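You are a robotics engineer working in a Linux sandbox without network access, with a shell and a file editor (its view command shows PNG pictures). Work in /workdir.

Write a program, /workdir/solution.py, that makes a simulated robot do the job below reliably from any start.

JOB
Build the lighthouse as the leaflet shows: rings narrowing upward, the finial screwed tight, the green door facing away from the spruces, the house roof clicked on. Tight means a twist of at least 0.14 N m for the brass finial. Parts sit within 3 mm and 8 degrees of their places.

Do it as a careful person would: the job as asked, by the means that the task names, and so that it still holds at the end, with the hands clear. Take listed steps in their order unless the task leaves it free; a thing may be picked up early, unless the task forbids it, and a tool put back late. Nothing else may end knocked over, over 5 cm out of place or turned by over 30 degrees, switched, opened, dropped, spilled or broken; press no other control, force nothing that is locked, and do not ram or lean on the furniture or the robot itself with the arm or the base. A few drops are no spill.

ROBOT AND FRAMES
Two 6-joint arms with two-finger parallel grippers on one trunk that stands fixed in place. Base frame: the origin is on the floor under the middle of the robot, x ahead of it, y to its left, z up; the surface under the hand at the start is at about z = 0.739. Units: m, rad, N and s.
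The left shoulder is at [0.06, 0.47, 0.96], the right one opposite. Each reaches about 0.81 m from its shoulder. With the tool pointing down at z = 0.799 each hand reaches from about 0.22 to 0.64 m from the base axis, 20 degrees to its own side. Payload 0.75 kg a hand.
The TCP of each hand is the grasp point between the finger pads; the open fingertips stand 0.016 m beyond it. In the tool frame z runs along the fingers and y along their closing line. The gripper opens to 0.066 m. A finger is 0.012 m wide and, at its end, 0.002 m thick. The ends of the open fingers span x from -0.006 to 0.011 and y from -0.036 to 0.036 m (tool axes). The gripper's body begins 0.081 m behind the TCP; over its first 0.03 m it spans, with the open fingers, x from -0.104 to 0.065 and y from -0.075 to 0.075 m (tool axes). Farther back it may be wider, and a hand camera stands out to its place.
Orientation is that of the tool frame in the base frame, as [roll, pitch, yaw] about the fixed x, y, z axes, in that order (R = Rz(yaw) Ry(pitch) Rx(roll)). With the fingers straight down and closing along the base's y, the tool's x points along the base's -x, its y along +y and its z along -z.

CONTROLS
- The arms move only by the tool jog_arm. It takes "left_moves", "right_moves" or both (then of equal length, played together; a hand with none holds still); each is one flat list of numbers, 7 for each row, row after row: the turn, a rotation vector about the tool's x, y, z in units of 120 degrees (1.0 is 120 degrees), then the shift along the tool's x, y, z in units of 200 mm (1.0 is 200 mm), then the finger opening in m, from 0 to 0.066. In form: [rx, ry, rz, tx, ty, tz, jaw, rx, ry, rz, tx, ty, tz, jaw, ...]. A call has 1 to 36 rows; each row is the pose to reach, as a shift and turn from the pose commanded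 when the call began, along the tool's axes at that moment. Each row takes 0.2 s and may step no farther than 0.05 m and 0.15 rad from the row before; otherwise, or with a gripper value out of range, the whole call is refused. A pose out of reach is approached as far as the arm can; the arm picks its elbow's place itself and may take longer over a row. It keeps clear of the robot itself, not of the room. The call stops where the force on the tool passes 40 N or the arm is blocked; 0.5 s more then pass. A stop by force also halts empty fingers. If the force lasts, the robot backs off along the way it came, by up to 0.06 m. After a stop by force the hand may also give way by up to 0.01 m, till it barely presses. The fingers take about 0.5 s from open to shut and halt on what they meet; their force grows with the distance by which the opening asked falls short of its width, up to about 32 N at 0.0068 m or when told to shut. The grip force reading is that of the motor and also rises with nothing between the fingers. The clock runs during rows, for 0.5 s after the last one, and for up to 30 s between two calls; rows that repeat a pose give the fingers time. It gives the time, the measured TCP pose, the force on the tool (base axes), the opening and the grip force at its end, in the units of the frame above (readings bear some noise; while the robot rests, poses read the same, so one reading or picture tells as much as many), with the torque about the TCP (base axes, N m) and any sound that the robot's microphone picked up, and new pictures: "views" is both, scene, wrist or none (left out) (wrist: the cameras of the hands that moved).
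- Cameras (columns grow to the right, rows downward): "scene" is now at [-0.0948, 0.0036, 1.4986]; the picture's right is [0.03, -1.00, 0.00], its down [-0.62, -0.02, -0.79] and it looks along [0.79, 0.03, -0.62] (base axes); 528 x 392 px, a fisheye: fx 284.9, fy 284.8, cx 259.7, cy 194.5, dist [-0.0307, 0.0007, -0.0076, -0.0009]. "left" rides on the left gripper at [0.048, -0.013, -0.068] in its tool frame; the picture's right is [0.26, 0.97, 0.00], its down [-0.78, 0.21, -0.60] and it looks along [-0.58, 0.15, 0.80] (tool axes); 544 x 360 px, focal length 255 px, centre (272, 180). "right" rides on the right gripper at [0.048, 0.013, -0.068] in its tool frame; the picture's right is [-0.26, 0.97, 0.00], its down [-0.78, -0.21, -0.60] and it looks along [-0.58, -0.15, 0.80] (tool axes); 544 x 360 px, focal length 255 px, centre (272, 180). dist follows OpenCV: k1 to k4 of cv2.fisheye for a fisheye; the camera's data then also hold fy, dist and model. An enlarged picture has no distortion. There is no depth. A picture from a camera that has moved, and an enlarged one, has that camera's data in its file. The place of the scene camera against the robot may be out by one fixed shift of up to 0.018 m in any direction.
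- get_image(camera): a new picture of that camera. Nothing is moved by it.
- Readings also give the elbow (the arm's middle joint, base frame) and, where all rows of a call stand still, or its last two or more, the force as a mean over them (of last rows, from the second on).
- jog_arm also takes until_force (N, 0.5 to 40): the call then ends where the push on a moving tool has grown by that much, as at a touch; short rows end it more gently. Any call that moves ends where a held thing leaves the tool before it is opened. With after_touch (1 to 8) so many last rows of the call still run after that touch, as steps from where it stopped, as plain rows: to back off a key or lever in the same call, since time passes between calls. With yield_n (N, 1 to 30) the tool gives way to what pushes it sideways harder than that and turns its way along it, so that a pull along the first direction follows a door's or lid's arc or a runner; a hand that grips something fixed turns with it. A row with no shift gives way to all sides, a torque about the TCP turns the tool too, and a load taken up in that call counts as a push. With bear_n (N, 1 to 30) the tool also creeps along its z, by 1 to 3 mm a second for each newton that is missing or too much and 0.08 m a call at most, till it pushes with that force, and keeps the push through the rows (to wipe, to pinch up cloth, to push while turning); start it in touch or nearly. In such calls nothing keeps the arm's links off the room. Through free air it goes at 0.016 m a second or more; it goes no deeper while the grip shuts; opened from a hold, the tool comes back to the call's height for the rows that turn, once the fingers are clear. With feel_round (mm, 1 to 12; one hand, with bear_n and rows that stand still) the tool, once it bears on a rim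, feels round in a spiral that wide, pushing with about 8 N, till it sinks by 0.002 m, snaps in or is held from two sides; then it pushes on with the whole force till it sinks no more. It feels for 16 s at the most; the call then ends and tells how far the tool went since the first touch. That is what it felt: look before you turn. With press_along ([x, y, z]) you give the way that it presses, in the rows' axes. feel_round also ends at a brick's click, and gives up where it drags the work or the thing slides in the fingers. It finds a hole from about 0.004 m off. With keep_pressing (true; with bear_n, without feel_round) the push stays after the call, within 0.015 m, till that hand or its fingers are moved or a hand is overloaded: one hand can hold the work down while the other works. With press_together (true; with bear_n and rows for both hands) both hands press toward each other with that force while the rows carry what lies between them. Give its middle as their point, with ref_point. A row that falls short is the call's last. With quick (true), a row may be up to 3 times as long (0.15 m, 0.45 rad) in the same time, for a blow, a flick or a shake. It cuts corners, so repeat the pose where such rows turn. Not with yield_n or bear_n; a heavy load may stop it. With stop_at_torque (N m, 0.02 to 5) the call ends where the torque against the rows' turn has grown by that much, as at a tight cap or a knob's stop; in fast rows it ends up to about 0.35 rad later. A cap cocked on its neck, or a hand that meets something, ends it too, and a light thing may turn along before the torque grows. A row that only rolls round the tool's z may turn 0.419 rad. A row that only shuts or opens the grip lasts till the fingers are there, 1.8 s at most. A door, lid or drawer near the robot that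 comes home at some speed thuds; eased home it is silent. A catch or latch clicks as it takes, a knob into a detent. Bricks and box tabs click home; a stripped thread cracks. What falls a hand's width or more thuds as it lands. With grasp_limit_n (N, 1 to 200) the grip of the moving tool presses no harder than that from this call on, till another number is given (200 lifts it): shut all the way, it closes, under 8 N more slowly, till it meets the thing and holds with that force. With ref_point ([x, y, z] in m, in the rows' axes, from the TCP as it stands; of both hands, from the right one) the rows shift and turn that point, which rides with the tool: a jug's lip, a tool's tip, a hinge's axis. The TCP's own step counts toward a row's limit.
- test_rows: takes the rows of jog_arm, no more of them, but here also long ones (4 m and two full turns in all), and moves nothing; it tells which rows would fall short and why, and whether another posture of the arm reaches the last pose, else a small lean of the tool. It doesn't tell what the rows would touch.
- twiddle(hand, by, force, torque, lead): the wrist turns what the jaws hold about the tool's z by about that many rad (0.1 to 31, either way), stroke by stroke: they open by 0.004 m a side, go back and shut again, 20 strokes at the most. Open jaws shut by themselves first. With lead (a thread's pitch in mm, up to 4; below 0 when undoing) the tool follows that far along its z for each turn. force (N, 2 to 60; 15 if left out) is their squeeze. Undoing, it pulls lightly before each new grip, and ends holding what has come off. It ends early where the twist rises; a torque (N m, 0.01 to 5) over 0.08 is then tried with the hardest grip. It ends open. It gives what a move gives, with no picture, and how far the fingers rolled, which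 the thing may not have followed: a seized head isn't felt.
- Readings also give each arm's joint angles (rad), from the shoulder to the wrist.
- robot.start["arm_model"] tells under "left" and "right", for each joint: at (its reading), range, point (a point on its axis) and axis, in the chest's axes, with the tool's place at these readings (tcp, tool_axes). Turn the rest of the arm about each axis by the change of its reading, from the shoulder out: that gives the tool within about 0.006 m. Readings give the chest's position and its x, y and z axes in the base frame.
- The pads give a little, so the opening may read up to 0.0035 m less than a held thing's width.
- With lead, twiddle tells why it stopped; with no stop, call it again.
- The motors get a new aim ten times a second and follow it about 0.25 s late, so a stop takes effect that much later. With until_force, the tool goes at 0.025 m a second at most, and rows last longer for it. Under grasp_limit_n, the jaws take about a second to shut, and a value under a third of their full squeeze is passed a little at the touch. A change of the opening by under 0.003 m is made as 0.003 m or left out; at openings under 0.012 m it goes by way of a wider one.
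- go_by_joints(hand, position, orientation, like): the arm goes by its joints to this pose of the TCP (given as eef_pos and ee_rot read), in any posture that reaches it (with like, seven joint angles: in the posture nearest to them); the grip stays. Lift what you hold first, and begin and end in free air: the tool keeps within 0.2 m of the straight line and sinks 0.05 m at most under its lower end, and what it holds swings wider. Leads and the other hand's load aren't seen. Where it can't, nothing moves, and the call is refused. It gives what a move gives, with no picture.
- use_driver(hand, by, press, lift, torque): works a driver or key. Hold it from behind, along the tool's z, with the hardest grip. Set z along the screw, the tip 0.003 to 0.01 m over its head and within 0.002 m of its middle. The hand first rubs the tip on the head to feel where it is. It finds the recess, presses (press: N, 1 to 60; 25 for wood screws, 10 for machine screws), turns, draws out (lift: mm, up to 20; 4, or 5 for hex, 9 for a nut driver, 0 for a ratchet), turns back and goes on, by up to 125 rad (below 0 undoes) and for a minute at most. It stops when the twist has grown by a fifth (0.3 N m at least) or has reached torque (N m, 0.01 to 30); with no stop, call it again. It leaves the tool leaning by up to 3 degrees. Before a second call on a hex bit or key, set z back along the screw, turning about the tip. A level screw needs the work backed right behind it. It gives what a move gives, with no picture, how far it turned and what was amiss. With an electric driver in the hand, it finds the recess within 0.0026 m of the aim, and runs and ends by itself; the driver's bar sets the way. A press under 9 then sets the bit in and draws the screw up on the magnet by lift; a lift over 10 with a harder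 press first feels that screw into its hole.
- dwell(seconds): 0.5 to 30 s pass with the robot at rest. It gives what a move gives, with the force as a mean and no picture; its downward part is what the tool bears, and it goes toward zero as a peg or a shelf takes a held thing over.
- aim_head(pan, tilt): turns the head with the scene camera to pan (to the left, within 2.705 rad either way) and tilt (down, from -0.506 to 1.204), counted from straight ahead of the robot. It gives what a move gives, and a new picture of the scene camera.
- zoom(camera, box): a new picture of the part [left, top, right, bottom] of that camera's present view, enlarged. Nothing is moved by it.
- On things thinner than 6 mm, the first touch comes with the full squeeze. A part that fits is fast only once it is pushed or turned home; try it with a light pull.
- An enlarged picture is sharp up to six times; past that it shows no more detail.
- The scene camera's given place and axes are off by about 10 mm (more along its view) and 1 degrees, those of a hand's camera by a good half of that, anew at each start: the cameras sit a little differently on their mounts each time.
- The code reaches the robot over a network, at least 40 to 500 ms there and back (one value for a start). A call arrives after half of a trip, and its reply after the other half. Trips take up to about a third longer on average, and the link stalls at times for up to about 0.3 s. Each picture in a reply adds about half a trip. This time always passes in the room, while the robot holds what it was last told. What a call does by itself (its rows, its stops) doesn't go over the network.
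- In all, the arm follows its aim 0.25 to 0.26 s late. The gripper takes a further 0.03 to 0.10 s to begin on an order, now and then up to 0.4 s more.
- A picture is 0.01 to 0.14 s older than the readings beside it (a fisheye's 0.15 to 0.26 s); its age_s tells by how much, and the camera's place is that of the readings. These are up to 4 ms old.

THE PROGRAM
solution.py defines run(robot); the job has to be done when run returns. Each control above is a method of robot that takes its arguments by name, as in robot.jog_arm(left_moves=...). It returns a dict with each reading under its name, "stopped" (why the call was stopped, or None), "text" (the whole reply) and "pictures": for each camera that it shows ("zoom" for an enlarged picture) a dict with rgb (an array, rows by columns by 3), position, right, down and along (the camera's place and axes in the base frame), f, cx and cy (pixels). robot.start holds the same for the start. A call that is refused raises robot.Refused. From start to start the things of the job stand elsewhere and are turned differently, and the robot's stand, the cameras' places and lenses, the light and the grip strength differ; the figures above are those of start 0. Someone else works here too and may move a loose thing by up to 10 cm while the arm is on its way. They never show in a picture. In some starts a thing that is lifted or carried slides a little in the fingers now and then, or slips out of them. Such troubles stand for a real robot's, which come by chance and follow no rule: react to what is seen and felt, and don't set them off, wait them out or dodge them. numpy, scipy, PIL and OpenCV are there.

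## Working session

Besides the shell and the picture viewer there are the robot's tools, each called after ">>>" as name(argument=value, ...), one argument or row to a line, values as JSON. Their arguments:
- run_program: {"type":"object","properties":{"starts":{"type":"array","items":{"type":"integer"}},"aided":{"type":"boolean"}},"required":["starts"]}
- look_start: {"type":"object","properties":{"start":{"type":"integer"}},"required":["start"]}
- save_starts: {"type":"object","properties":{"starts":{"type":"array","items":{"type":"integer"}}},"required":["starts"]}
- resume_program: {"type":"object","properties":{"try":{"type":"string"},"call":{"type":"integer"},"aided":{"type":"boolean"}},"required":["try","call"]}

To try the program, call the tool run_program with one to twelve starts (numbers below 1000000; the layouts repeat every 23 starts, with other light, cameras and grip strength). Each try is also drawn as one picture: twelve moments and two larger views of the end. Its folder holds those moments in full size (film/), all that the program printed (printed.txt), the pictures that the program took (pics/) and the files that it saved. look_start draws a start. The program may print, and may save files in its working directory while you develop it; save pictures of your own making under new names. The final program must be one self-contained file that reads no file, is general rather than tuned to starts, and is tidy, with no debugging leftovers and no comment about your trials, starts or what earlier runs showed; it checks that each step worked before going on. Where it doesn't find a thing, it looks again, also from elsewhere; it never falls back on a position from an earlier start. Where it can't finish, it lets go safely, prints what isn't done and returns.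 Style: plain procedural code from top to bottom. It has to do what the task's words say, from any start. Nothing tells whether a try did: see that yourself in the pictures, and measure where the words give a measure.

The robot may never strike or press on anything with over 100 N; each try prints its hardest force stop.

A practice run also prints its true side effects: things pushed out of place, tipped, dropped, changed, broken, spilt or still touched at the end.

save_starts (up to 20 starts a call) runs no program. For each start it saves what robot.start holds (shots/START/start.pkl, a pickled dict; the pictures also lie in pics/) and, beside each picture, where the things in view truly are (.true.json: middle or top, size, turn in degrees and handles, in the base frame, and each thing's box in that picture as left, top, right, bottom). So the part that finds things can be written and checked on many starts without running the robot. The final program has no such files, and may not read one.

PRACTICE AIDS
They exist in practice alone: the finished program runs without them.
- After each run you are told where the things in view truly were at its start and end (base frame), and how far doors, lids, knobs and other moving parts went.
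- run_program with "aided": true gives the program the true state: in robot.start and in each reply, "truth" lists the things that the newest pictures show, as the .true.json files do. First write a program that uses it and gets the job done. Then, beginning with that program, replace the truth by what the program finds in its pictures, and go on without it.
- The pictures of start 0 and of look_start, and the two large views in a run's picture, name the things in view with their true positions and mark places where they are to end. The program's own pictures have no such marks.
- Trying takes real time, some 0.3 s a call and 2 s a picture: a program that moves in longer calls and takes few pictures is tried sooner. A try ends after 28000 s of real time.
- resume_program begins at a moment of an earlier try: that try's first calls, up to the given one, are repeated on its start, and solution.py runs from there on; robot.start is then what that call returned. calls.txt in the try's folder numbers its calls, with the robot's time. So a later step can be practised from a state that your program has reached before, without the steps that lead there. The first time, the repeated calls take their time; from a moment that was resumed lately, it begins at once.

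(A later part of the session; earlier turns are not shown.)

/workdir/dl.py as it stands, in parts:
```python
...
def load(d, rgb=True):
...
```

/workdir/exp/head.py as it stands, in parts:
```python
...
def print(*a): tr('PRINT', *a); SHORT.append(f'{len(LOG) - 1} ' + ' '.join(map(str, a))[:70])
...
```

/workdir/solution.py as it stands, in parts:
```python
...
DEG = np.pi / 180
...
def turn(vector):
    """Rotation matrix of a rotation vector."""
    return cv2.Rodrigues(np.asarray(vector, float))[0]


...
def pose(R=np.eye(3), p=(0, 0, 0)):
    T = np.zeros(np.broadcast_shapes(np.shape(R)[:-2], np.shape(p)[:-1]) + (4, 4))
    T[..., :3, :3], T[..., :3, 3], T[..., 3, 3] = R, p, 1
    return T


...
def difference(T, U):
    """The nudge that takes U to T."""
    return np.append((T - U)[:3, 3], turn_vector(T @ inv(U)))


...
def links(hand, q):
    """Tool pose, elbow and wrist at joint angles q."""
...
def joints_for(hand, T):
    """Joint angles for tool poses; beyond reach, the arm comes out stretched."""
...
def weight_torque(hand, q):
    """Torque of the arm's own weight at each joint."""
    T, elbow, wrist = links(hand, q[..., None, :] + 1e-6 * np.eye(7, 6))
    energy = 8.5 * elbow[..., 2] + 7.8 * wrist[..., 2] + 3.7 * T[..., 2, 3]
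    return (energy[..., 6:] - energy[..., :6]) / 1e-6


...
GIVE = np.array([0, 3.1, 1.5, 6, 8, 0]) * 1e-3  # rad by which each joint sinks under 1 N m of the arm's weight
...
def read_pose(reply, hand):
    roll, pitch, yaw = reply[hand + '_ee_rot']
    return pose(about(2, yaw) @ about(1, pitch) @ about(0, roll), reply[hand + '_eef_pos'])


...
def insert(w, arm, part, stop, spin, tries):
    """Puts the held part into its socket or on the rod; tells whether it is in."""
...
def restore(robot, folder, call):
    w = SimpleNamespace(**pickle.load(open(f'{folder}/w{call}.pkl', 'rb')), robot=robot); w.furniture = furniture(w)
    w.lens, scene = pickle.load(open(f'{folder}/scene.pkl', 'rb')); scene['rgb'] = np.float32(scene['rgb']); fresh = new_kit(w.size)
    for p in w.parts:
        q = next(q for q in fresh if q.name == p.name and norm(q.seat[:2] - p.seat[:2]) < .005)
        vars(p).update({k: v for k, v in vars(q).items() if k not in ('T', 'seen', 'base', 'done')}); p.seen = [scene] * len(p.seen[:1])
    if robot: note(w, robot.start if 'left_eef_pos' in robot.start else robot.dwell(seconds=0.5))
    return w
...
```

```bash
cd /workdir && ls runs | tail -8; ls runs/016_start3 | head -30; python3 -c "
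import pickle
L=pickle.load(open('runs/016_start3/log.pkl','rb'))
import collections
c=collections.Counter()
for n,kw,r,t in L:
    tr=r.get('truth')
    if tr: c[(n,len(tr))]+=1
print(c)
for n,kw,r,t in L[::-1]:
    if n=='get_image': print(r.get('truth')); break
"; sed -n '/stroke/,$p' runs/016_start3/trace.txt | cut -c1-200 | head -90
```

```text
015_start1
015_start11
015_start6
015_start8
016_start1
016_start10
016_start3
016_start7
calls.txt
film
film.png
ims.pkl
log.pkl
pics
printed.txt
scene.pkl
solution.py
trace.txt
w159.pkl
w207.pkl
w252.pkl
w328.pkl
w345.pkl
w361.pkl
w378.pkl
w397.pkl
w415.pkl
Counter({('jog_arm', 16): 268, ('zoom', 16): 79, ('get_image', 16): 44, ('dwell', 16): 15, ('go_by_joints', 16): 13, ('start', 16): 1, ('aim_head', 16): 1})
[{'name': 'granite ledge', 'centre': [0.367, -0.012, 0.852], 'size': [0.256, 0.177, 0.226], 'yaw': 8.0, 'tilt': 0, 'foot_top_z': [0.739, 0.965]}, {'name': 'tower plinth', 'centre': [0.421, 0.217, 0.763], 'size': [0.058, 0.058, 0.012], 'yaw': 70.0, 'tilt': 0, 'foot_top_z': [0.757, 0.769]}, {'name': 'large red ring', 'centre': [0.543, 0.297, 0.767], 'size': [0.054, 0.054, 0.021], 'yaw': -89.0, 'tilt': 0, 'foot_top_z': [0.757, 0.778]}, {'name': 'large white ring', 'centre': [0.445, 0.388, 0.767], 'size': [0.051, 0.051, 0.021], 'yaw': 180.0, 'tilt': 0, 'foot_top_z': [0.757, 0.778]}, {'name': 'medium red ring', 'centre': [0.605, 0.219, 0.767], 'size': [0.048, 0.048, 0.021], 'yaw': 112.0, 'tilt': 0, 'foot_top_z': [0.757, 0.778]}, {'name': 'medium white ring', 'centre': [0.455, 0.295, 0.767], 'size': [0.045, 0.045, 0.021], 'yaw': -89.0, 'tilt': 0, 'foot_top_z': [0.757, 0.778]}, {'name': 'small red ring', 'centre': [0.66, 0.394, 0.767], 'size': [0.043, 0.043, 0.021], 'yaw': -57.0, 'tilt': 0, 'foot_top_z': [0.757, 0.778]}, {'name':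 'small white ring', 'centre': [0.5, 0.206, 0.767], 'size': [0.04, 0.04, 0.021], 'yaw': -129.0, 'tilt': 0, 'foot_top_z': [0.757, 0.778]}, {'name': 'railed gallery', 'centre': [0.541, 0.381, 0.767], 'size': [0.053, 0.053, 0.02], 'yaw': -89.0, 'tilt': 0, 'foot_top_z': [0.757, 0.776]}, {'name': 'amber lens', 'centre': [0.402, -0.365, 0.751], 'size': [0.026, 0.026, 0.024], 'yaw': -10.0, 'tilt': 0, 'foot_top_z': [0.739, 0.763]}, {'name': 'lantern window', 'centre': [0.398, -0.305, 0.753], 'size': [0.034, 0.034, 0.028], 'yaw': -82.0, 'tilt': 0, 'foot_top_z': [0.739, 0.767]}, {'name': 'lantern dome', 'centre': [0.633, 0.326, 0.767], 'size': [0.042, 0.042, 0.02], 'yaw': 89.0, 'tilt': 0, 'foot_top_z': [0.757, 0.777]}, {'name': 'keeper house', 'centre': [0.585, -0.176, 0.775], 'size': [0.056, 0.04, 0.036], 'yaw': 38.0, 'tilt': 0, 'foot_top_z': [0.757, 0.793]}, {'name': 'oil shed', 'centre': [0.678, -0.448, 0.754], 'size': [0.031, 0.028, 0.037], 'yaw': -76.0, 'tilt': 89, 'foot_top_z': [0.738, 0.77]}, {'name': 'toy spruce', 'centre': [0.418, -0.176, 0.776], 'size': [0.028, 0.028, 0.074], 'yaw': 145.0, 'tilt': 0, 'foot_top_z': [0.739, 0.812]}, {'name': 'toy spruce', 'centre': [0.658, -0.257, 0.782], 'size': [0.028, 0.028, 0.074], 'yaw': -88.0, 'tilt': 0, 'foot_top_z': [0.745, 0.818]}]
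207 stroke right lean 0 angle 300 [1.02, 0.52, 1.12, 0.0, 1.5, -2.64]
210 straddle [ 1.2  0.1 12.2] 0.76 in tool [ 0.5  0.6 16.6]
211 grip 0.0 (12,) gap 20.2 off [-0.8 -0.1  3.9] F [-1.  -1.2  0.6]
213   swing 300 [-2.4  2.7  0.2] rot [-0.1  0.1  0.4] F [-1.  -2.7  0.6] M [-0.11, 0.07, 0.04] roll 0.041 gap 19.8 grip 9.7
215 grip 0.036 () gap 35.8 off [-0.  -0.2 -0.1] F [ 0.  -0.4 -0.8]
217   swing -300 [-0.6  0.5 -0.8] rot [-0.3  0.1 -0.2] F [-3.5 -4.6 -0.1] M [0.01, 0.0, -0.03] roll -0.030 gap 35.8 grip 0.1
220 straddle [ 0.6  1.4 10.4] 0.78 in tool [ 0.3  0.4 17.2]
221 grip 0.0 (12,) gap 21.1 off [ 0.  -0.5 -0.1] F [2.8 4.7 0.9]
223   swing 300 [-2.3  2.  -0. ] rot [0.4 0.1 0.4] F [4.3 7.2 0.2] M [0.0, 0.13, 0.06] roll 0.059 gap 21.1 grip 9.9
225 grip 0.036 () gap 36.1 off [ 0.3 -0.1  0.1] F [1.7 2.2 1.8]
227   swing -300 [-1.8  0.7  0.8] rot [ 0.2 -0.  -0.1] F [3.7 5.2 0.4] M [-0.06, 0.03, 0.02] roll 0.020 gap 36.1 grip 0.1
230 straddle [-0.3  3.  10.1] 0.77 in tool [ 0.4  0.7 16.9]
231 grip 0.0 (12,) gap 21.2 off [-0.6 -0.1  0.1] F [-2.7 -3.9 -0.6]
233   swing 300 [-5.8  0.5 -1.6] rot [-0.2  0.6  0.5] F [-1.4  2.6 -3.9] M [0.19, -0.11, 0.02] roll 0.021 gap 19.9 grip 10.2
235 grip 0.036 () gap 35.9 off [-0.6 -0.5  0.6] F [-0.1 -0.  -0.5]
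237   swing -300 [-2.8 -3.   1.5] rot [-0.5  0.5  0.1] F [3.3 6.7 0.9] M [-0.06, 0.04, -0.01] roll -0.011 gap 35.9 grip 0.0
240 straddle [-5.6  2.3  9.3] 0.80 in tool [-0.8 -0.1 17.5]
241 grip 0.0 (12,) gap 20.6 off [ 2.3 -0.5 -0.1] F [-2.5 -4.7 -0.5]
242    ~ jog_arm stopped in row 13 (right hand): the held thing left the tool; the commanded pose is now the measured one
242 PRINT finial: stopped in row 13 (right hand): the held thing left the tool; the commanded pose is now the measured one
244 let go [ 0.2 -0.3  0. ] rot [-0.1 -0.1  0.1] F [ 0.9 -1.8  0.5] M [-0.01, -0.04, 0.02] roll 0.019 gap 0.0 grip 25.1
246 grip 0.052 () gap 52.4 off [-1.2 -0.1 -0.2] F [-0.7 -1.5 -2.2]
252 PRINT ledge moved 8.1
252 sits True [-5.6  2.3  9.3] [  -0.    -0.  -169.8]
252 saved
252 stroke right lean 0 angle 300 [1.03, 0.51, 1.13, 0.0, 1.5, -2.63]
257 straddle [ 1.2  0.3 10.5] 0.77 in tool [ 0.5  0.9 17.3]
258 grip 0.0 (12,) gap 21.0 off [-0.8  0.   0.1] F [2.5 4.5 0.4]
260   swing 300 [-1.8 -0.1  1.2] rot [0.1 0.2 0.1] F [-0.4  0.4  0.2] M [0.08, 0.07, 0.02] roll 0.020 gap 20.6 grip 9.9
262 grip 0.036 () gap 35.8 off [-0.1 -0.  -0.2] F [-1.7 -2.8 -1.4]
264   swing -300 [-0.9 -0.7  0.4] rot [-0.  -0.1 -0.2] F [ 0.4  1.  -0.4] M [-0.07, 0.02, 0.0] roll 0.000 gap 35.8 grip 0.0
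266 straddle [1.1 0.5 8.8] 0.78 in tool [ 0.5  0.8 17.7]
267 grip 0.0 (12,) gap 21.0 off [ 0.2 -0.2 -0.3] F [-2.6 -3.8 -0.8]
269   swing 300 [-2.3  2.5 -0.8] rot [0.2 0.3 0.4] F [-2.8 -2.5 -0.6] M [0.07, 0.02, 0.03] roll 0.030 gap 20.9 grip 9.9
271 grip 0.036 () gap 35.9 off [ 0.   0.  -0.1] F [-0.4 -0.4 -0.8]
273   swing -300 [ 1.8 -0.6 -0.5] rot [-0.4 -0.   0.2] F [-2.4 -3.7 -0.7] M [0.0, -0.02, -0.01] roll -0.010 gap 35.9 grip 0.1
275 straddle [0.5 1.6 7.3] 0.78 in tool [-0.2 -0.8 16.8]
276 grip 0.0 (12,) gap 21.1 off [-0.4 -0.5  0.3] F [2.  3.9 0.3]
278   swing 300 [-2.4  2.3  0.6] rot [0.1 0.2 0.2] F [2.3 7.1 0.1] M [0.01, 0.11, 0.01] roll 0.010 gap 20.8 grip 9.7
280 grip 0.036 () gap 35.8 off [0.1 0.1 0.1] F [0.1 0.4 0.5]
282   swing -300 [0.8 0.8 0.2] rot [-0.  -0.1  0. ] F [-2.6 -2.6 -0.9] M [0.06, -0.08, -0.03] roll -0.030 gap 35.8 grip 0.0
285 straddle [-0.4  3.3  7.4] 0.77 in tool [-0.1  0.3 17.5]
286 grip 0.0 (12,) gap 20.9 off [-1.4 -0.6 -0.1] F [2.6 4.5 0.5]
288   swing 300 [-2.3  1.8  0.5] rot [ 0.5 -0.2  0.4] F [ 2.7  6.9 -0.2] M [0.18, -0.09, 0.06] roll 0.060 gap 20.9 grip 10.1
290 grip 0.036 () gap 35.9 off [-0.   0.1  0.1] F [ 0.7  1.2 -0.8]
292   swing -300 [-0.9 -1.2  0.3] rot [ 0.1 -0.1 -0. ] F [2.8 6.1 0.7] M [-0.12, 0.03, 0.01] roll 0.012 gap 35.9 grip 0.1
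297 straddle [-1.2  4.3  6.5] 0.77 in tool [-0.8  1.1 18. ]
298 grip 0.0 (12,) gap 20.5 off [ 1.6 -0.6 -2.6] F [ 0.4  0.5 -0.3]
300   swing 300 [-2.6  5.2  2.3] rot [ 0.9 -0.1  0.6] F [0.5 4.9 0.1] M [0.02, 0.09, 0.03] roll 0.028 gap 19.0 grip 10.0
302 grip 0.036 () gap 36.0 off [-0.4 -0.3 -0. ] F [-0.3 -1.  -1.2]
304   swing -300 [-0.1  0.7  1. ] rot [ 0.1  0.  -0.2] F [-1.2 -1.4 -1. ] M [0.07, -0.09, -0.02] roll -0.020 gap 36.0 grip 0.1
307 straddle [-2.3  5.7  5.6] 0.80 in tool [ 0.8  0.9 17. ]
308 grip 0.0 (12,) gap 20.6 off [-0.1 -0.4  0.3] F [-3.  -5.3 -0.4]
310   swing 300 [-2.8  4.7  1.1] rot [0.5 0.1 0.7] F [-0.4  2.2  1.7] M [-0.04, 0.05, 0.04] roll 0.040 gap 20.4 grip 9.9
312 grip 0.036 () gap 36.4 off [ 0.1  0.  -0. ] F [0.5 1.1 0.3]
314   swing -300 [ 1.4  0.7 -1.4] rot [-0.1  0.1 -0.3] F [-2.8 -4.9 -1.9] M [0.09, -0.06, -0.01] roll -0.010 gap 36.4 grip 0.0
316 straddle [-3.6  6.9  4.3] 0.80 in tool [-0.8 -0.4 17.3]
317 grip 0.0 (12,) gap 20.6 off [-0.8 -0.6 -0.8] F [2.  3.8 0.5]
318    ~ jog_arm stopped in row 15 (right hand): the held thing left the tool; the commanded pose is now the measured one
318 PRINT finial: stopped in row 15 (right hand): the held thing left the tool; the commanded pose is now the measured one
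320 let go [ 0.1 -0.  -0.1] rot [-0.  0.  0.] F [2.1 2.4 3.4] M [-0.09, 0.06, 0.0] roll 0.000 gap 0.0 grip 0.2
322 grip 0.052 () gap 51.5 off [ 0.2  0.3 -0.1] F [ 0.3 -0.1 -1.7]
328 PRINT ledge moved 29.4
328 sits True [-2.7  7.3  4.3] [  0.    0.  176.2]
328 saved
328 stroke right lean 0 angle 300 [1.07, 0.55, 1.07, 0.0, 1.52, -2.59]
333 straddle [1.3 0.  5.1] 0.78 in tool [-0.1 -0.3 18.2]
334 grip 0.0 (12,) gap 20.6 off [-0.1 -0.3 -1.6] F [2.2 4.7 0.1]
335    ~ jog_arm stopped in row 14 (right hand): the held thing left the tool; the commanded pose is now the measured one
335 PRINT finial: stopped in row 14 (right hand): the held thing left the tool; the commanded pose is now the measured one
337 let go [0. 0. 0.] rot [-0. -0.  0.] F [ 1.4 -3.4 -0.8] M [0.02, -0.06, 0.01] roll 0.009 gap 0.0 grip 0.1
339 grip 0.052 () gap 51.7 off [-5.3  2.6 -0.6] F [ 1.2  0.4 -1.1]
345 ledge moved 1.9
345 sits True [1.3 0.  5.1] [  -0.    -0.  -167.7]
345 saved
345 stroke right lean 0 angle 300 [1.08, 0.55, 1.06, 0.0, 1.53, -2.59]
350 straddle [ 1.2 -0.1  5.5] 0.76 in tool [ 0.2  0.5 16.7]
351 grip 0.0 (12,) gap 21.1 off [-1.3 -0.3  0.3] F [1.5 3.5 0.1]
352    ~ jog_arm stopped in row 22 (right hand): the held thing left the tool; the commanded pose is now the measured one
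352 PRINT finial: stopped in row 22 (right hand): the held thing left the tool; the commanded pose is now the measured one
354 let go [0. 0. 0.] rot [-0. -0.  0.] F [-1.1 -2.   2.8] M [0.09, -0.05, 0.06] roll 0.061 gap 0.0 grip 19.2
356 grip 0.052 () gap 52.0 off [-0.1 -0.4 -1.9] F [-0.5 -1.2 -1.9]
361 PRINT ledge moved 26.0
361 sits True [ 1.2 -0.2  5.5] [  -0.    -0.  -170.3]
361 saved
361 stroke right lean 0 angle 300 [1.1, 0.6, 0.98, 0.0, 1.56, -2.56]
366 straddle [ 1.4 -0.   5.9] 0.75 in tool [ 0.7 -0.3 16.6]
367 grip 0.0 (12,) gap 20.8 off [-1.5 -0.4  0.1] F [ 0.7  2.6 -0.8]
368    ~ jog_arm stopped in row 19 (right hand): the held thing left the tool; the commanded pose is now the measured one
368 PRINT finial: stopped in row 19 (right hand): the held thing left the tool; the commanded pose is now the measured one
```

```bash
cd /workdir && python3 -c "
import pickle, numpy as np
from solution import *
np.set_printoptions(precision=4)
L=pickle.load(open('runs/016_start3/log.pkl','rb'))
print(L[0][2]['arm_model']['right'])
for i in list(range(210,228))+list(range(266,292)):
    n,kw,r,t=L[i]
    if 'right_joint angles' in r:
        rows=np.array(kw.get('right_moves',[0]*7)).reshape(-1,7)
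        print(i,n,len(rows),r['right_joint angles'],r['right_eef_pos'],joints_for('right',read_pose(r,'right')), (rows[-1,:3]*120).round(1),(rows[-1,3:6]*200).round(1))
"
```

```text
-1 PRINT {'at': [0.88349, 0.16947, 0.0, 1.42995, 0.00105, 1.55422, 0.88157], 'range': [[-3.05433, 3.05433], [-1.81514, 1.22173], [0.0, 0.0], [0.03491, 3.10669], [-3.05433, 3.05433], [-1.8326, 2.19911], [-3.05433, 3.05433]], 'point': [[0.06, -0.47, -0.0481], [0.06, -0.47, 0.0], [0.06, -0.47, 0.0], [0.1293, -0.3855, 0.2857], [0.2562, -0.231, 0.2799], [0.3196, -0.1537, 0.2771], [0.3187, -0.1546, 0.1723]], 'axis': [[0.0, 0.0, 1.0], [-0.773, 0.6344, 0.0], [0.0, 0.0, 0.0], [-0.773, 0.6344, 0.0], [0.6342, 0.7727, -0.0286], [-0.773, 0.6344, 0.0011], [-0.0085, -0.0085, -0.9999]], 'slides': [False, False, False, False, False, False, False], 'tcp': [0.318, -0.1554, 0.0774], 'tool_axes': [[-1.0, -0.0011, 0.0077], [-0.0012, 1.0, -0.0085], [-0.0077, -0.0085, -0.9999]]}
-1 PRINT 210 jog_arm 8 [1.016, 0.518, 0.0, 1.086, 0.03, 1.525, -2.639] [0.3197, -0.0398, 0.9815] [ 1.0159  0.518   1.0862  0.0296  1.5255 -2.6378] [-1.  -2.3  0.4] [ 1.3  2.8 43.8]
-1 PRINT 211 jog_arm 2 [1.016, 0.525, 0.0, 1.086, 0.026, 1.529, -2.639] [0.3196, -0.0403, 0.978] [ 1.0165  0.5253  1.0857  0.0274  1.5292 -2.6371] [-0. -0. -0.] [ 0.  0. -0.]
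-1 PRINT 212 jog_arm 36 [1.025, 0.518, 0.0, 1.103, 0.024, 1.511, 1.463] [0.3167, -0.0389, 0.9765] [1.0245 0.5171 1.1044 0.0233 1.5099 1.4629] [  -1.6    1.  -124.9] [ 0.9 -1.6 -6.3]
-1 PRINT 213 jog_arm 12 [1.025, 0.529, 0.0, 1.086, 0.021, 1.525, 2.599] [0.3178, -0.0381, 0.9761] [1.0249 0.529  1.0857 0.0196 1.5246 2.6005] [ 1.4 -0.4 64.8] [0.8 0.1 7.3]
-1 PRINT 214 jog_arm 2 [1.025, 0.529, 0.0, 1.086, 0.021, 1.525, 2.599] [0.3176, -0.0382, 0.9762] [1.0245 0.529  1.0853 0.0213 1.526  2.6   ] [-0.4  0.7 -0.4] [ 0.9 -2.4 -7.9]
-1 PRINT 215 jog_arm 2 [1.025, 0.529, 0.0, 1.086, 0.021, 1.525, 2.599] [0.3176, -0.0381, 0.9762] [1.0246 0.5294 1.0847 0.0213 1.5262 2.6001] [ 0. -0. -0.] [ 0.  0. -0.]
-1 PRINT 216 jog_arm 36 [1.016, 0.543, 0.0, 1.061, 0.035, 1.532, -2.037] [0.3212, -0.0359, 0.9762] [ 1.0154  0.5424  1.0632  0.0347  1.5315 -2.0361] [ 0.7 -1.  94.4] [2.2 4.7 7.7]
-1 PRINT 217 jog_arm 7 [1.019, 0.546, 0.0, 1.061, 0.03, 1.538, -2.639] [0.3202, -0.0363, 0.9753] [ 1.0188  0.5465  1.0591  0.0294  1.5404 -2.6385] [ -0.4   0.1 -34.6] [-1.5 -0.4  0.1]
-1 PRINT 219 jog_arm 3 [1.021, 0.531, 0.0, 1.073, 0.024, 1.531, -2.63] [0.3197, -0.0375, 0.9789] [ 1.0202  0.5317  1.072   0.0249  1.5319 -2.6282] [0.9 2.2 0.8] [ -4.9   2.4 -19.3]
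-1 PRINT 220 jog_arm 2 [1.021, 0.525, 0.0, 1.079, 0.024, 1.529, -2.63] [0.3193, -0.0385, 0.9802] [ 1.02    0.5262  1.0768  0.0244  1.5317 -2.6284] [ 0.2  0.2 -0.1] [-0.2  1.1 -1. ]
-1 PRINT 221 jog_arm 2 [1.019, 0.52, 0.0, 1.087, 0.026, 1.518, -2.63] [0.3195, -0.0383, 0.9801] [ 1.0193  0.5209  1.086   0.0258  1.5201 -2.6294] [0. 0. 0.] [ 0. -0.  0.]
-1 PRINT 222 jog_arm 36 [1.021, 0.52, 0.0, 1.096, 0.038, 1.517, 1.464] [0.3159, -0.0375, 0.9782] [1.0221 0.5202 1.0938 0.0363 1.5178 1.4652] [   0.5   -0.  -124.5] [-0.4  0.6  3.9]
-1 PRINT 223 jog_arm 12 [1.021, 0.518, 0.0, 1.098, 0.037, 1.508, 2.601] [0.3169, -0.0368, 0.9781] [1.0218 0.5183 1.0974 0.0346 1.5082 2.6022] [-0.4  0.2 64.7] [ 1.   0.3 -1.8]
-1 PRINT 224 jog_arm 2 [1.021, 0.517, 0.0, 1.101, 0.037, 1.503, 2.601] [0.3171, -0.0367, 0.978] [1.0208 0.5162 1.1012 0.0367 1.5029 2.6019] [ 0.6 -0.4 -0.5] [ 3.3 -1.5  8.2]
-1 PRINT 225 jog_arm 2 [1.021, 0.517, 0.0, 1.101, 0.037, 1.503, 2.602] [0.3168, -0.0365, 0.978] [1.0215 0.5163 1.1011 0.0367 1.503  2.6026] [-0. -0. -0.] [-0.  0.  0.]
-1 PRINT 226 jog_arm 36 [1.023, 0.534, 0.0, 1.086, 0.019, 1.501, -2.026] [0.3213, -0.0348, 0.9733] [ 1.0218  0.5356  1.0841  0.0211  1.5037 -2.0249] [-0.9  0.2 94.4] [1.4 3.9 3.3]
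-1 PRINT 227 jog_arm 7 [1.026, 0.522, 0.0, 1.089, 0.026, 1.504, -2.63] [0.3182, -0.0346, 0.9789] [ 1.0256  0.5223  1.0879  0.0252  1.5057 -2.6285] [  1.2   0.6 -34.6] [ -3.    0.9 -11.4]
-1 PRINT 266 jog_arm 3 [1.031, 0.511, 0.0, 1.107, 0.026, 1.51, -2.616] [0.3123, -0.0372, 0.9791] [ 1.0326  0.5102  1.1073  0.0261  1.5101 -2.6154] [-1.4 -2.1  0.1] [ 3.1  1.  16. ]
-1 PRINT 267 jog_arm 2 [1.031, 0.515, 0.0, 1.1, 0.024, 1.517, -2.62] [0.3132, -0.0373, 0.9787] [ 1.0312  0.516   1.0989  0.0256  1.5177 -2.6196] [-0.  0.  0.] [-0.  0. -0.]
-1 PRINT 268 jog_arm 36 [1.038, 0.51, 0.0, 1.117, 0.03, 1.506, 1.478] [0.3087, -0.0364, 0.9761] [1.0384 0.5095 1.1184 0.0291 1.5037 1.4784] [  -1.     1.2 -124.6] [-1.9  0.8 -8.8]
-1 PRINT 269 jog_arm 12 [1.037, 0.52, 0.0, 1.101, 0.03, 1.511, 2.613] [0.3106, -0.0349, 0.9759] [1.0366 0.5192 1.103  0.0294 1.5099 2.6143] [ 1.4 -0.7 64.8] [-0.2  1.9 11.1]
-1 PRINT 270 jog_arm 2 [1.037, 0.52, 0.0, 1.101, 0.028, 1.511, 2.613] [0.3106, -0.0349, 0.976] [1.0377 0.5198 1.1016 0.0267 1.5113 2.6156] [-0.2  1.  -0.6] [ 1.3 -3.  -6.9]
-1 PRINT 271 jog_arm 2 [1.037, 0.52, 0.0, 1.101, 0.028, 1.511, 2.613] [0.3106, -0.0349, 0.976] [1.0377 0.5198 1.1016 0.0267 1.5113 2.6156] [-0.  0. -0.] [0. 0. 0.]
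-1 PRINT 272 jog_arm 36 [1.026, 0.532, 0.0, 1.082, 0.024, 1.518, -2.026] [0.3173, -0.0354, 0.9759] [ 1.0265  0.5315  1.0824  0.0248  1.5181 -2.0271] [-0.4 -0.6 94.4] [1.  5.7 7.6]
-1 PRINT 273 jog_arm 7 [1.03, 0.532, 0.0, 1.082, 0.026, 1.518, -2.632] [0.316, -0.0346, 0.9754] [ 1.0295  0.533   1.0815  0.0248  1.519  -2.6312] [  0.   -0.1 -34.6] [-1.9 -1.1  0.1]
-1 PRINT 275 jog_arm 3 [1.031, 0.515, 0.0, 1.108, 0.026, 1.506, -2.623] [0.3132, -0.0371, 0.9767] [ 1.0307  0.5145  1.1082  0.0272  1.5068 -2.6224] [0.7 1.6 0.8] [ -5.2   2.3 -16.4]
-1 PRINT 276 jog_arm 2 [1.033, 0.515, 0.0, 1.108, 0.026, 1.504, -2.618] [0.312, -0.0362, 0.9766] [ 1.0341  0.5137  1.1098  0.0261  1.5041 -2.617 ] [ 0.  0. -0.] [ 0. -0. -0.]
-1 PRINT 277 jog_arm 36 [1.038, 0.518, 0.0, 1.107, 0.033, 1.511, 1.485] [0.3089, -0.0351, 0.9754] [1.0384 0.518  1.1067 0.0317 1.5109 1.4873] [   0.2   -0.2 -124.5] [0.4 1.3 1.9]
-1 PRINT 278 jog_arm 12 [1.037, 0.517, 0.0, 1.108, 0.033, 1.504, 2.616] [0.3097, -0.0346, 0.9752] [1.0371 0.5171 1.1088 0.0326 1.5044 2.6175] [-0.1  0.1 64.7] [ 1.2 -0.   0.3]
-1 PRINT 279 jog_arm 2 [1.037, 0.517, 0.0, 1.11, 0.033, 1.503, 2.618] [0.3098, -0.0345, 0.9751] [1.0378 0.5169 1.1096 0.0309 1.5028 2.6202] [ 0.7 -0.7 -0.5] [ 3.2 -1.8  7.3]
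-1 PRINT 280 jog_arm 2 [1.037, 0.517, 0.0, 1.11, 0.033, 1.503, 2.618] [0.3098, -0.0345, 0.9751] [1.0378 0.5169 1.1096 0.0309 1.5028 2.6202] [-0.  0. -0.] [0. 0. 0.]
-1 PRINT 281 jog_arm 36 [1.031, 0.531, 0.0, 1.089, 0.023, 1.499, -2.014] [0.3166, -0.0323, 0.9748] [ 1.0317  0.5292  1.09    0.0226  1.4982 -2.0141] [-0.5  0.1 94.3] [3.7 5.9 7.8]
-1 PRINT 282 jog_arm 7 [1.035, 0.531, 0.0, 1.087, 0.026, 1.506, -2.621] [0.3136, -0.0322, 0.9754] [ 1.0354  0.5287  1.0887  0.0264  1.5067 -2.6207] [  0.3  -0.1 -34.6] [-3.   1.4 -4.1]
-1 PRINT 284 jog_arm 2 [1.035, 0.527, 0.0, 1.087, 0.024, 1.52, -2.615] [0.3128, -0.0342, 0.9765] [ 1.0353  0.5289  1.0846  0.0248  1.5217 -2.6133] [-0.   0.3  0.8] [ -5.2   2.5 -13.3]
-1 PRINT 285 jog_arm 2 [1.037, 0.52, 0.0, 1.096, 0.024, 1.513, -2.613] [0.3116, -0.0345, 0.9775] [ 1.0363  0.5212  1.0942  0.0267  1.5152 -2.6126] [ 0.3  0.4 -0.1] [-0.1 -0.6 -0.6]
-1 PRINT 286 jog_arm 2 [1.04, 0.515, 0.0, 1.107, 0.023, 1.506, -2.613] [0.3101, -0.035, 0.9771] [ 1.0399  0.5144  1.1069  0.023   1.5068 -2.611 ] [ 0.  0. -0.] [-0.  0.  0.]
-1 PRINT 287 jog_arm 36 [1.038, 0.515, 0.0, 1.11, 0.033, 1.504, 1.485] [0.3089, -0.0343, 0.9758] [1.039  0.515  1.1104 0.0322 1.5032 1.4878] [   0.2    0.2 -124.5] [1.  3.1 1.9]
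-1 PRINT 288 jog_arm 12 [1.04, 0.504, 0.0, 1.127, 0.028, 1.484, 2.618] [0.3087, -0.0344, 0.9757] [1.0407 0.5053 1.127  0.0285 1.4853 2.618 ] [-0.2 -0.1 64.6] [ 2.8 -0.9  0.4]
-1 PRINT 289 jog_arm 2 [1.04, 0.504, 0.0, 1.127, 0.028, 1.484, 2.618] [0.3087, -0.0344, 0.9756] [1.0408 0.5053 1.1273 0.0284 1.4849 2.62  ] [ 0.2 -0.2 -0.6] [ 3.  -0.5  7.4]
-1 PRINT 290 jog_arm 2 [1.04, 0.504, 0.0, 1.127, 0.028, 1.484, 2.618] [0.3088, -0.0344, 0.9756] [1.0406 0.5055 1.127  0.0284 1.485  2.6199] [-0.  0. -0.] [-0. -0. -0.]
-1 PRINT 291 jog_arm 36 [1.044, 0.52, 0.0, 1.103, 0.01, 1.504, -2.007] [0.3112, -0.0341, 0.9757] [ 1.0436  0.5196  1.1028  0.0111  1.5049 -2.0066] [-1.   0.5 94.2] [ 1.1  1.6 -7.9]
```

```bash
cd /workdir && cat > tmp/c1.py <<'E'
import pickle, numpy as np, builtins, sys
sys.path.insert(0,'/workdir')
from solution import *
P=builtins.print
np.set_printoptions(precision=1)
L=pickle.load(open('runs/016_start3/log.pkl','rb'))
w=restore(None,'runs/016_start3',252); hand='right'
C=w.arms[hand].command; P(w.arms[hand].play*1e3)
def J6(q):
    T=links(hand,q+1e-6*np.eye(7,6))[0]
    return np.array([difference(T[k],T[6])/1e-6 for k in range(6)])
for i in range(253,318):
    n,kw,r,t=L[i]
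    if hand+'_moves' in kw:
        row=np.array(kw[hand+'_moves']).reshape(-1,7)[-1]
        C=C@pose(turn(row[:3]*120*DEG),row[3:6]*.2)
        q=joints_for(hand,read_pose(r,hand)); c=joints_for(hand,C)
        F=np.array([*r.get(hand+'_mean force',r[hand+'_contact_force']),*r[hand+'_torque']])
        P(i,len(kw[hand+'_moves'])//7,'roll %5.2f gap %4.1f'%(q[5],r[hand+'_finger_gap']*1e3),'cmd0 %.1f meas0 %.1f'%(c[0]*1e3,q[0]*1e3),'c-m',(c-q+GIVE*weight_torque(hand,q))*1e3,'tau',np.round(J6(q)@F,2).tolist())
E
python3 tmp/c1.py
```

```text
[ 0.6 23.6  9.   0.6  4.4  2.7]
253 36 roll -2.28 gap 36.4 cmd0 782.4 meas0 781.4 c-m [ 1.  12.1 -2.9  2.4  0.1 -4.1] tau [-0.41, 0.88, 1.85, -0.21, 1.16, 0.02]
254 9 roll -2.62 gap 36.4 cmd0 1033.1 meas0 1033.1 c-m [  0.  -20.    5.3   1.1  -3.1   0.4] tau [0.2, -0.22, -1.53, 0.09, -1.24, -0.01]
256 8 roll -2.62 gap 36.4 cmd0 1030.1 meas0 1031.7 c-m [-1.6 12.8 12.7  0.4 -8.5  0.8] tau [0.17, 0.09, 0.08, 0.08, 0.08, 0.01]
257 3 roll -2.62 gap 36.4 cmd0 1030.0 meas0 1031.4 c-m [ -1.4 -23.5   7.9  -2.7  -3.4  -0.2] tau [-0.04, -0.01, -1.5, 0.03, -1.27, 0.01]
258 2 roll -2.62 gap 21.0 cmd0 1030.0 meas0 1031.4 c-m [ -1.4 -16.6  -5.    0.4   7.7   0. ] tau [0.05, -0.1, -1.2, 0.14, -1.0, 0.01]
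259 36 roll  1.47 gap 20.6 cmd0 1024.9 meas0 1027.3 c-m [ -2.4 -15.8  -1.5  -5.1   0.5  10.7] tau [0.58, -0.82, -1.59, 0.3, -0.86, 0.02]
260 12 roll  2.61 gap 20.6 cmd0 1026.1 meas0 1028.1 c-m [ -2.1 -20.2   6.3  -4.   -6.5   3.7] tau [0.29, -0.13, -0.12, 0.21, -0.06, -0.02]
261 2 roll  2.61 gap 20.6 cmd0 1027.6 meas0 1028.1 c-m [-0.4 -3.4 -1.1 -0.   0.7 -1.9] tau [-0.03, -0.67, -0.02, -0.0, 0.28, 0.02]
262 2 roll  2.61 gap 35.8 cmd0 1027.6 meas0 1028.1 c-m [-0.4 -3.3 -0.2 -0.  -0.3 -1.9] tau [0.05, 0.5, 0.98, 0.02, 0.53, -0.01]
263 36 roll -2.01 gap 35.8 cmd0 1035.7 meas0 1036.4 c-m [ -0.7 -22.4   8.8   3.4  -5.9  -7.9] tau [0.09, 0.89, -0.21, 0.0, -0.71, 0.04]
264 7 roll -2.61 gap 35.8 cmd0 1032.7 meas0 1035.4 c-m [ -2.7 -19.3   1.9   3.1  -1.8  -8.6] tau [0.08, 0.29, -0.04, 0.01, -0.14, 0.0]
266 3 roll -2.62 gap 35.8 cmd0 1029.7 meas0 1032.6 c-m [ -2.9  19.8 -12.1  -0.1   7.5  -6.5] tau [0.22, 0.36, 1.66, 0.06, 1.21, -0.01]
267 2 roll -2.62 gap 21.0 cmd0 1029.7 meas0 1031.2 c-m [-1.4 14.1 -3.7  0.4 -0.2 -2.3] tau [0.11, 0.35, 1.26, 0.06, 0.95, 0.03]
268 36 roll  1.48 gap 20.9 cmd0 1030.9 meas0 1038.4 c-m [-7.5 -7.9 -5.1 -6.2  2.4  9.5] tau [1.23, 2.33, 0.87, 0.51, -0.43, -0.06]
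269 12 roll  2.61 gap 20.9 cmd0 1031.4 meas0 1036.6 c-m [-5.2 14.8 -6.8 -6.5  6.4  4.4] tau [0.62, 0.19, 0.9, 0.27, 0.67, -0.03]
270 2 roll  2.62 gap 20.9 cmd0 1035.1 meas0 1037.7 c-m [-2.6 -2.4 -0.6  2.3  0.4 -3.6] tau [0.65, -0.03, 0.05, 0.26, 0.04, -0.05]
271 2 roll  2.62 gap 35.9 cmd0 1035.1 meas0 1037.7 c-m [-2.6 -2.4 -0.6  2.3  0.4 -3.6] tau [0.1, 0.31, 0.28, 0.03, 0.05, -0.04]
272 36 roll -2.03 gap 35.9 cmd0 1027.7 meas0 1026.5 c-m [ 1.3 12.9 -0.7  1.8 -2.6 -4.5] tau [0.11, 0.9, 1.86, 0.02, 1.12, -0.01]
273 7 roll -2.63 gap 35.9 cmd0 1031.3 meas0 1029.5 c-m [ 1.8 13.  -2.4  3.9 -1.3 -1.1] tau [0.09, 0.28, 1.14, 0.01, 0.87, 0.01]
275 3 roll -2.62 gap 35.9 cmd0 1032.7 meas0 1030.7 c-m [  2.  -20.7   3.2  -1.5   0.4   6.5] tau [-0.37, -0.4, -1.71, -0.09, -1.25, 0.01]
276 2 roll -2.62 gap 21.1 cmd0 1032.7 meas0 1034.1 c-m [ -1.4 -19.9   1.6  -0.5   3.1   1.1] tau [0.09, -0.15, -1.09, 0.13, -0.94, 0.03]
277 36 roll  1.49 gap 20.8 cmd0 1029.8 meas0 1038.4 c-m [ -8.6 -22.1   7.6  -5.   -5.3   3.7] tau [0.84, 0.31, -0.78, 0.38, -0.83, -0.04]
278 12 roll  2.62 gap 20.8 cmd0 1031.9 meas0 1037.1 c-m [ -5.3 -24.4  11.6  -5.1  -5.    5.1] tau [0.78, 0.11, -1.56, 0.43, -1.41, -0.01]
279 2 roll  2.62 gap 20.8 cmd0 1037.1 meas0 1037.8 c-m [-0.7 -0.3 -5.2  0.2  5.5 -1.8] tau [-0.18, -1.24, -0.61, -0.05, 0.07, 0.02]
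280 2 roll  2.62 gap 35.8 cmd0 1037.1 meas0 1037.8 c-m [-0.7 -0.3 -5.2  0.2  5.5 -1.8] tau [0.08, -0.23, -0.21, 0.05, -0.04, 0.0]
281 36 roll -2.01 gap 35.8 cmd0 1034.2 meas0 1031.7 c-m [ 2.5 16.1 -7.7  0.9  4.8 -7.9] tau [-0.42, 0.39, 0.85, -0.17, 0.6, -0.01]
282 7 roll -2.62 gap 35.8 cmd0 1036.6 meas0 1035.4 c-m [ 1.2  1.8  4.8  1.2 -3.7 -3.3] tau [0.45, 0.31, 0.94, 0.14, 0.62, 0.03]
284 2 roll -2.61 gap 35.8 cmd0 1038.0 meas0 1035.3 c-m [  2.7 -29.4  16.6  -0.7  -0.3   5. ] tau [0.02, -0.33, -1.62, 0.06, -1.33, -0.01]
285 2 roll -2.61 gap 35.8 cmd0 1039.0 meas0 1036.3 c-m [  2.6 -28.6  16.4  -2.4  -5.5   2.8] tau [0.41, -0.45, -1.87, 0.19, -1.38, -0.03]
286 2 roll -2.61 gap 20.9 cmd0 1039.0 meas0 1039.9 c-m [ -0.9 -21.8   3.6   1.4   2.9   1.2] tau [-0.01, -0.04, -1.14, -0.09, -0.91, -0.03]
287 36 roll  1.49 gap 20.9 cmd0 1031.3 meas0 1039.0 c-m [ -7.7 -25.2  11.5  -4.1  -2.4   3.7] tau [1.03, -0.53, -2.3, 0.48, -1.68, 0.01]
288 12 roll  2.62 gap 20.9 cmd0 1038.3 meas0 1040.7 c-m [ -2.5 -22.1   6.8  -3.9   7.3   7.7] tau [0.6, 0.01, -1.74, 0.24, -1.66, -0.07]
289 2 roll  2.62 gap 20.9 cmd0 1041.5 meas0 1040.8 c-m [ 0.7 -6.   4.2 -1.5 -1.7 -1.3] tau [-0.29, -0.02, -0.49, -0.06, -0.39, -0.01]
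290 2 roll  2.62 gap 35.9 cmd0 1041.5 meas0 1040.6 c-m [ 0.9 -6.2  4.5 -1.5 -1.8 -1.2] tau [-0.01, 0.37, -0.11, 0.01, -0.31, 0.01]
291 36 roll -2.01 gap 35.9 cmd0 1046.1 meas0 1043.6 c-m [  2.5 -17.4  -2.5  -1.2   3.7  -7.4] tau [-0.37, 0.11, -0.67, -0.13, -0.68, 0.01]
292 7 roll -2.61 gap 35.9 cmd0 1047.7 meas0 1045.5 c-m [  2.1 -20.1   2.5  -0.8   2.5  -4.4] tau [0.31, -0.13, -1.54, 0.1, -1.22, -0.01]
294 3 roll -2.62 gap 35.9 cmd0 1037.8 meas0 1038.8 c-m [-1.  15.7 -9.8  1.4  7.2  4.9] tau [-0.06, 0.33, 1.41, -0.06, 1.06, 0.03]
295 2 roll -2.61 gap 35.9 cmd0 1038.0 meas0 1038.5 c-m [-0.5  6.1  2.9  2.4 -4.7  5.9] tau [-0.09, 0.78, 1.8, -0.04, 1.13, 0.04]
296 2 roll -2.61 gap 35.9 cmd0 1038.8 meas0 1039.1 c-m [-0.3 -2.1 -0.9  3.5  1.7 -0.5] tau [-0.46, 0.25, 0.23, -0.2, 0.01, 0.02]
297 3 roll -2.62 gap 35.9 cmd0 1038.5 meas0 1039.3 c-m [ -0.8 -13.1  -7.1   1.5   3.   -0.5] tau [0.04, 1.23, 1.12, -0.07, 0.29, -0.0]
298 2 roll -2.62 gap 20.5 cmd0 1038.5 meas0 1038.3 c-m [  0.3 -13.1  -1.8   3.    0.3  -1.6] tau [-0.08, -0.02, -0.23, 0.0, -0.31, 0.02]
299 36 roll  1.48 gap 19.0 cmd0 1040.7 meas0 1049.7 c-m [ -9.1  14.9 -11.6 -10.    5.2  13.4] tau [1.64, -0.04, 0.72, 0.67, 0.74, -0.01]
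300 12 roll  2.62 gap 19.0 cmd0 1039.2 meas0 1046.2 c-m [-6.9 15.2  1.9 -4.8  7.2  7.3] tau [1.02, 0.06, -0.95, 0.49, -0.87, -0.03]
301 2 roll  2.62 gap 19.0 cmd0 1047.2 meas0 1046.2 c-m [ 1.  -6.3 -0.5  0.4  1.7  0.8] tau [-0.06, -0.08, -0.32, 0.01, -0.27, -0.03]
302 2 roll  2.62 gap 36.0 cmd0 1047.2 meas0 1046.0 c-m [ 1.2 -6.5 -0.2 -0.3 -1.3  0.9] tau [-0.1, 0.49, 0.49, -0.01, 0.11, -0.01]
303 36 roll -2.02 gap 36.0 cmd0 1039.9 meas0 1039.4 c-m [ 0.5 16.7 -5.6  2.9 -1.6 -4.4] tau [0.44, 1.12, 2.07, 0.17, 1.27, 0.01]
304 7 roll -2.62 gap 36.0 cmd0 1044.2 meas0 1041.6 c-m [ 2.6  2.1  4.6 -0.  -1.9 -5.9] tau [0.15, 0.37, 0.58, 0.02, 0.26, 0.02]
306 4 roll -2.61 gap 36.0 cmd0 1044.9 meas0 1043.4 c-m [  1.5 -20.2   3.4   4.3   0.4   7.3] tau [-0.1, -0.62, -1.93, -0.05, -1.32, 0.0]
307 2 roll -2.61 gap 36.0 cmd0 1042.6 meas0 1042.5 c-m [  0.1  21.1 -11.8  -0.6   2.7   5.2] tau [-0.46, 1.07, 1.86, -0.19, 1.12, 0.02]
308 2 roll -2.60 gap 20.6 cmd0 1042.6 meas0 1041.4 c-m [ 1.2 17.3 -6.3  0.2 -1.6  1.1] tau [-0.05, 0.0, 1.32, -0.05, 1.1, 0.03]
309 36 roll  1.51 gap 20.8 cmd0 1044.9 meas0 1050.6 c-m [-5.7 14.2 -6.9 -9.4 -6.   3.7] tau [0.94, 0.29, 1.74, 0.37, 1.46, -0.04]
310 12 roll  2.63 gap 20.4 cmd0 1043.6 meas0 1049.6 c-m [-6.  16.1  0.5 -5.5  4.  10.8] tau [0.76, -0.78, -0.82, 0.32, -0.28, -0.04]
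311 2 roll  2.63 gap 20.4 cmd0 1049.9 meas0 1049.4 c-m [ 0.6 -0.9 -2.8 -1.5  1.8  0.8] tau [0.47, -0.41, -0.25, 0.16, 0.02, -0.04]
312 2 roll  2.63 gap 36.4 cmd0 1049.9 meas0 1050.1 c-m [-0.1 -0.1 -4.2  0.3  3.4  0. ] tau [0.08, -0.06, -0.27, 0.06, -0.15, -0.05]
313 36 roll -2.01 gap 36.4 cmd0 1039.9 meas0 1036.7 c-m [ 3.2 11.8  0.2  0.7 -3.9 -6.3] tau [0.28, 0.92, 1.8, 0.07, 1.1, -0.01]
314 7 roll -2.61 gap 36.4 cmd0 1044.7 meas0 1041.2 c-m [ 3.5 12.7 -2.   0.2 -0.7 -4. ] tau [-0.01, 0.79, 1.66, -0.03, 1.02, 0.01]
316 3 roll -2.61 gap 36.4 cmd0 1047.4 meas0 1044.0 c-m [  3.4 -24.7  10.1   0.1  -2.7   9.7] tau [-0.23, -0.14, -1.4, -0.11, -1.13, -0.02]
317 2 roll -2.60 gap 20.6 cmd0 1047.4 meas0 1048.0 c-m [ -0.7 -20.1   3.9   1.6  -0.6   0.7] tau [0.05, -0.37, -1.24, 0.08, -1.02, 0.03]
```

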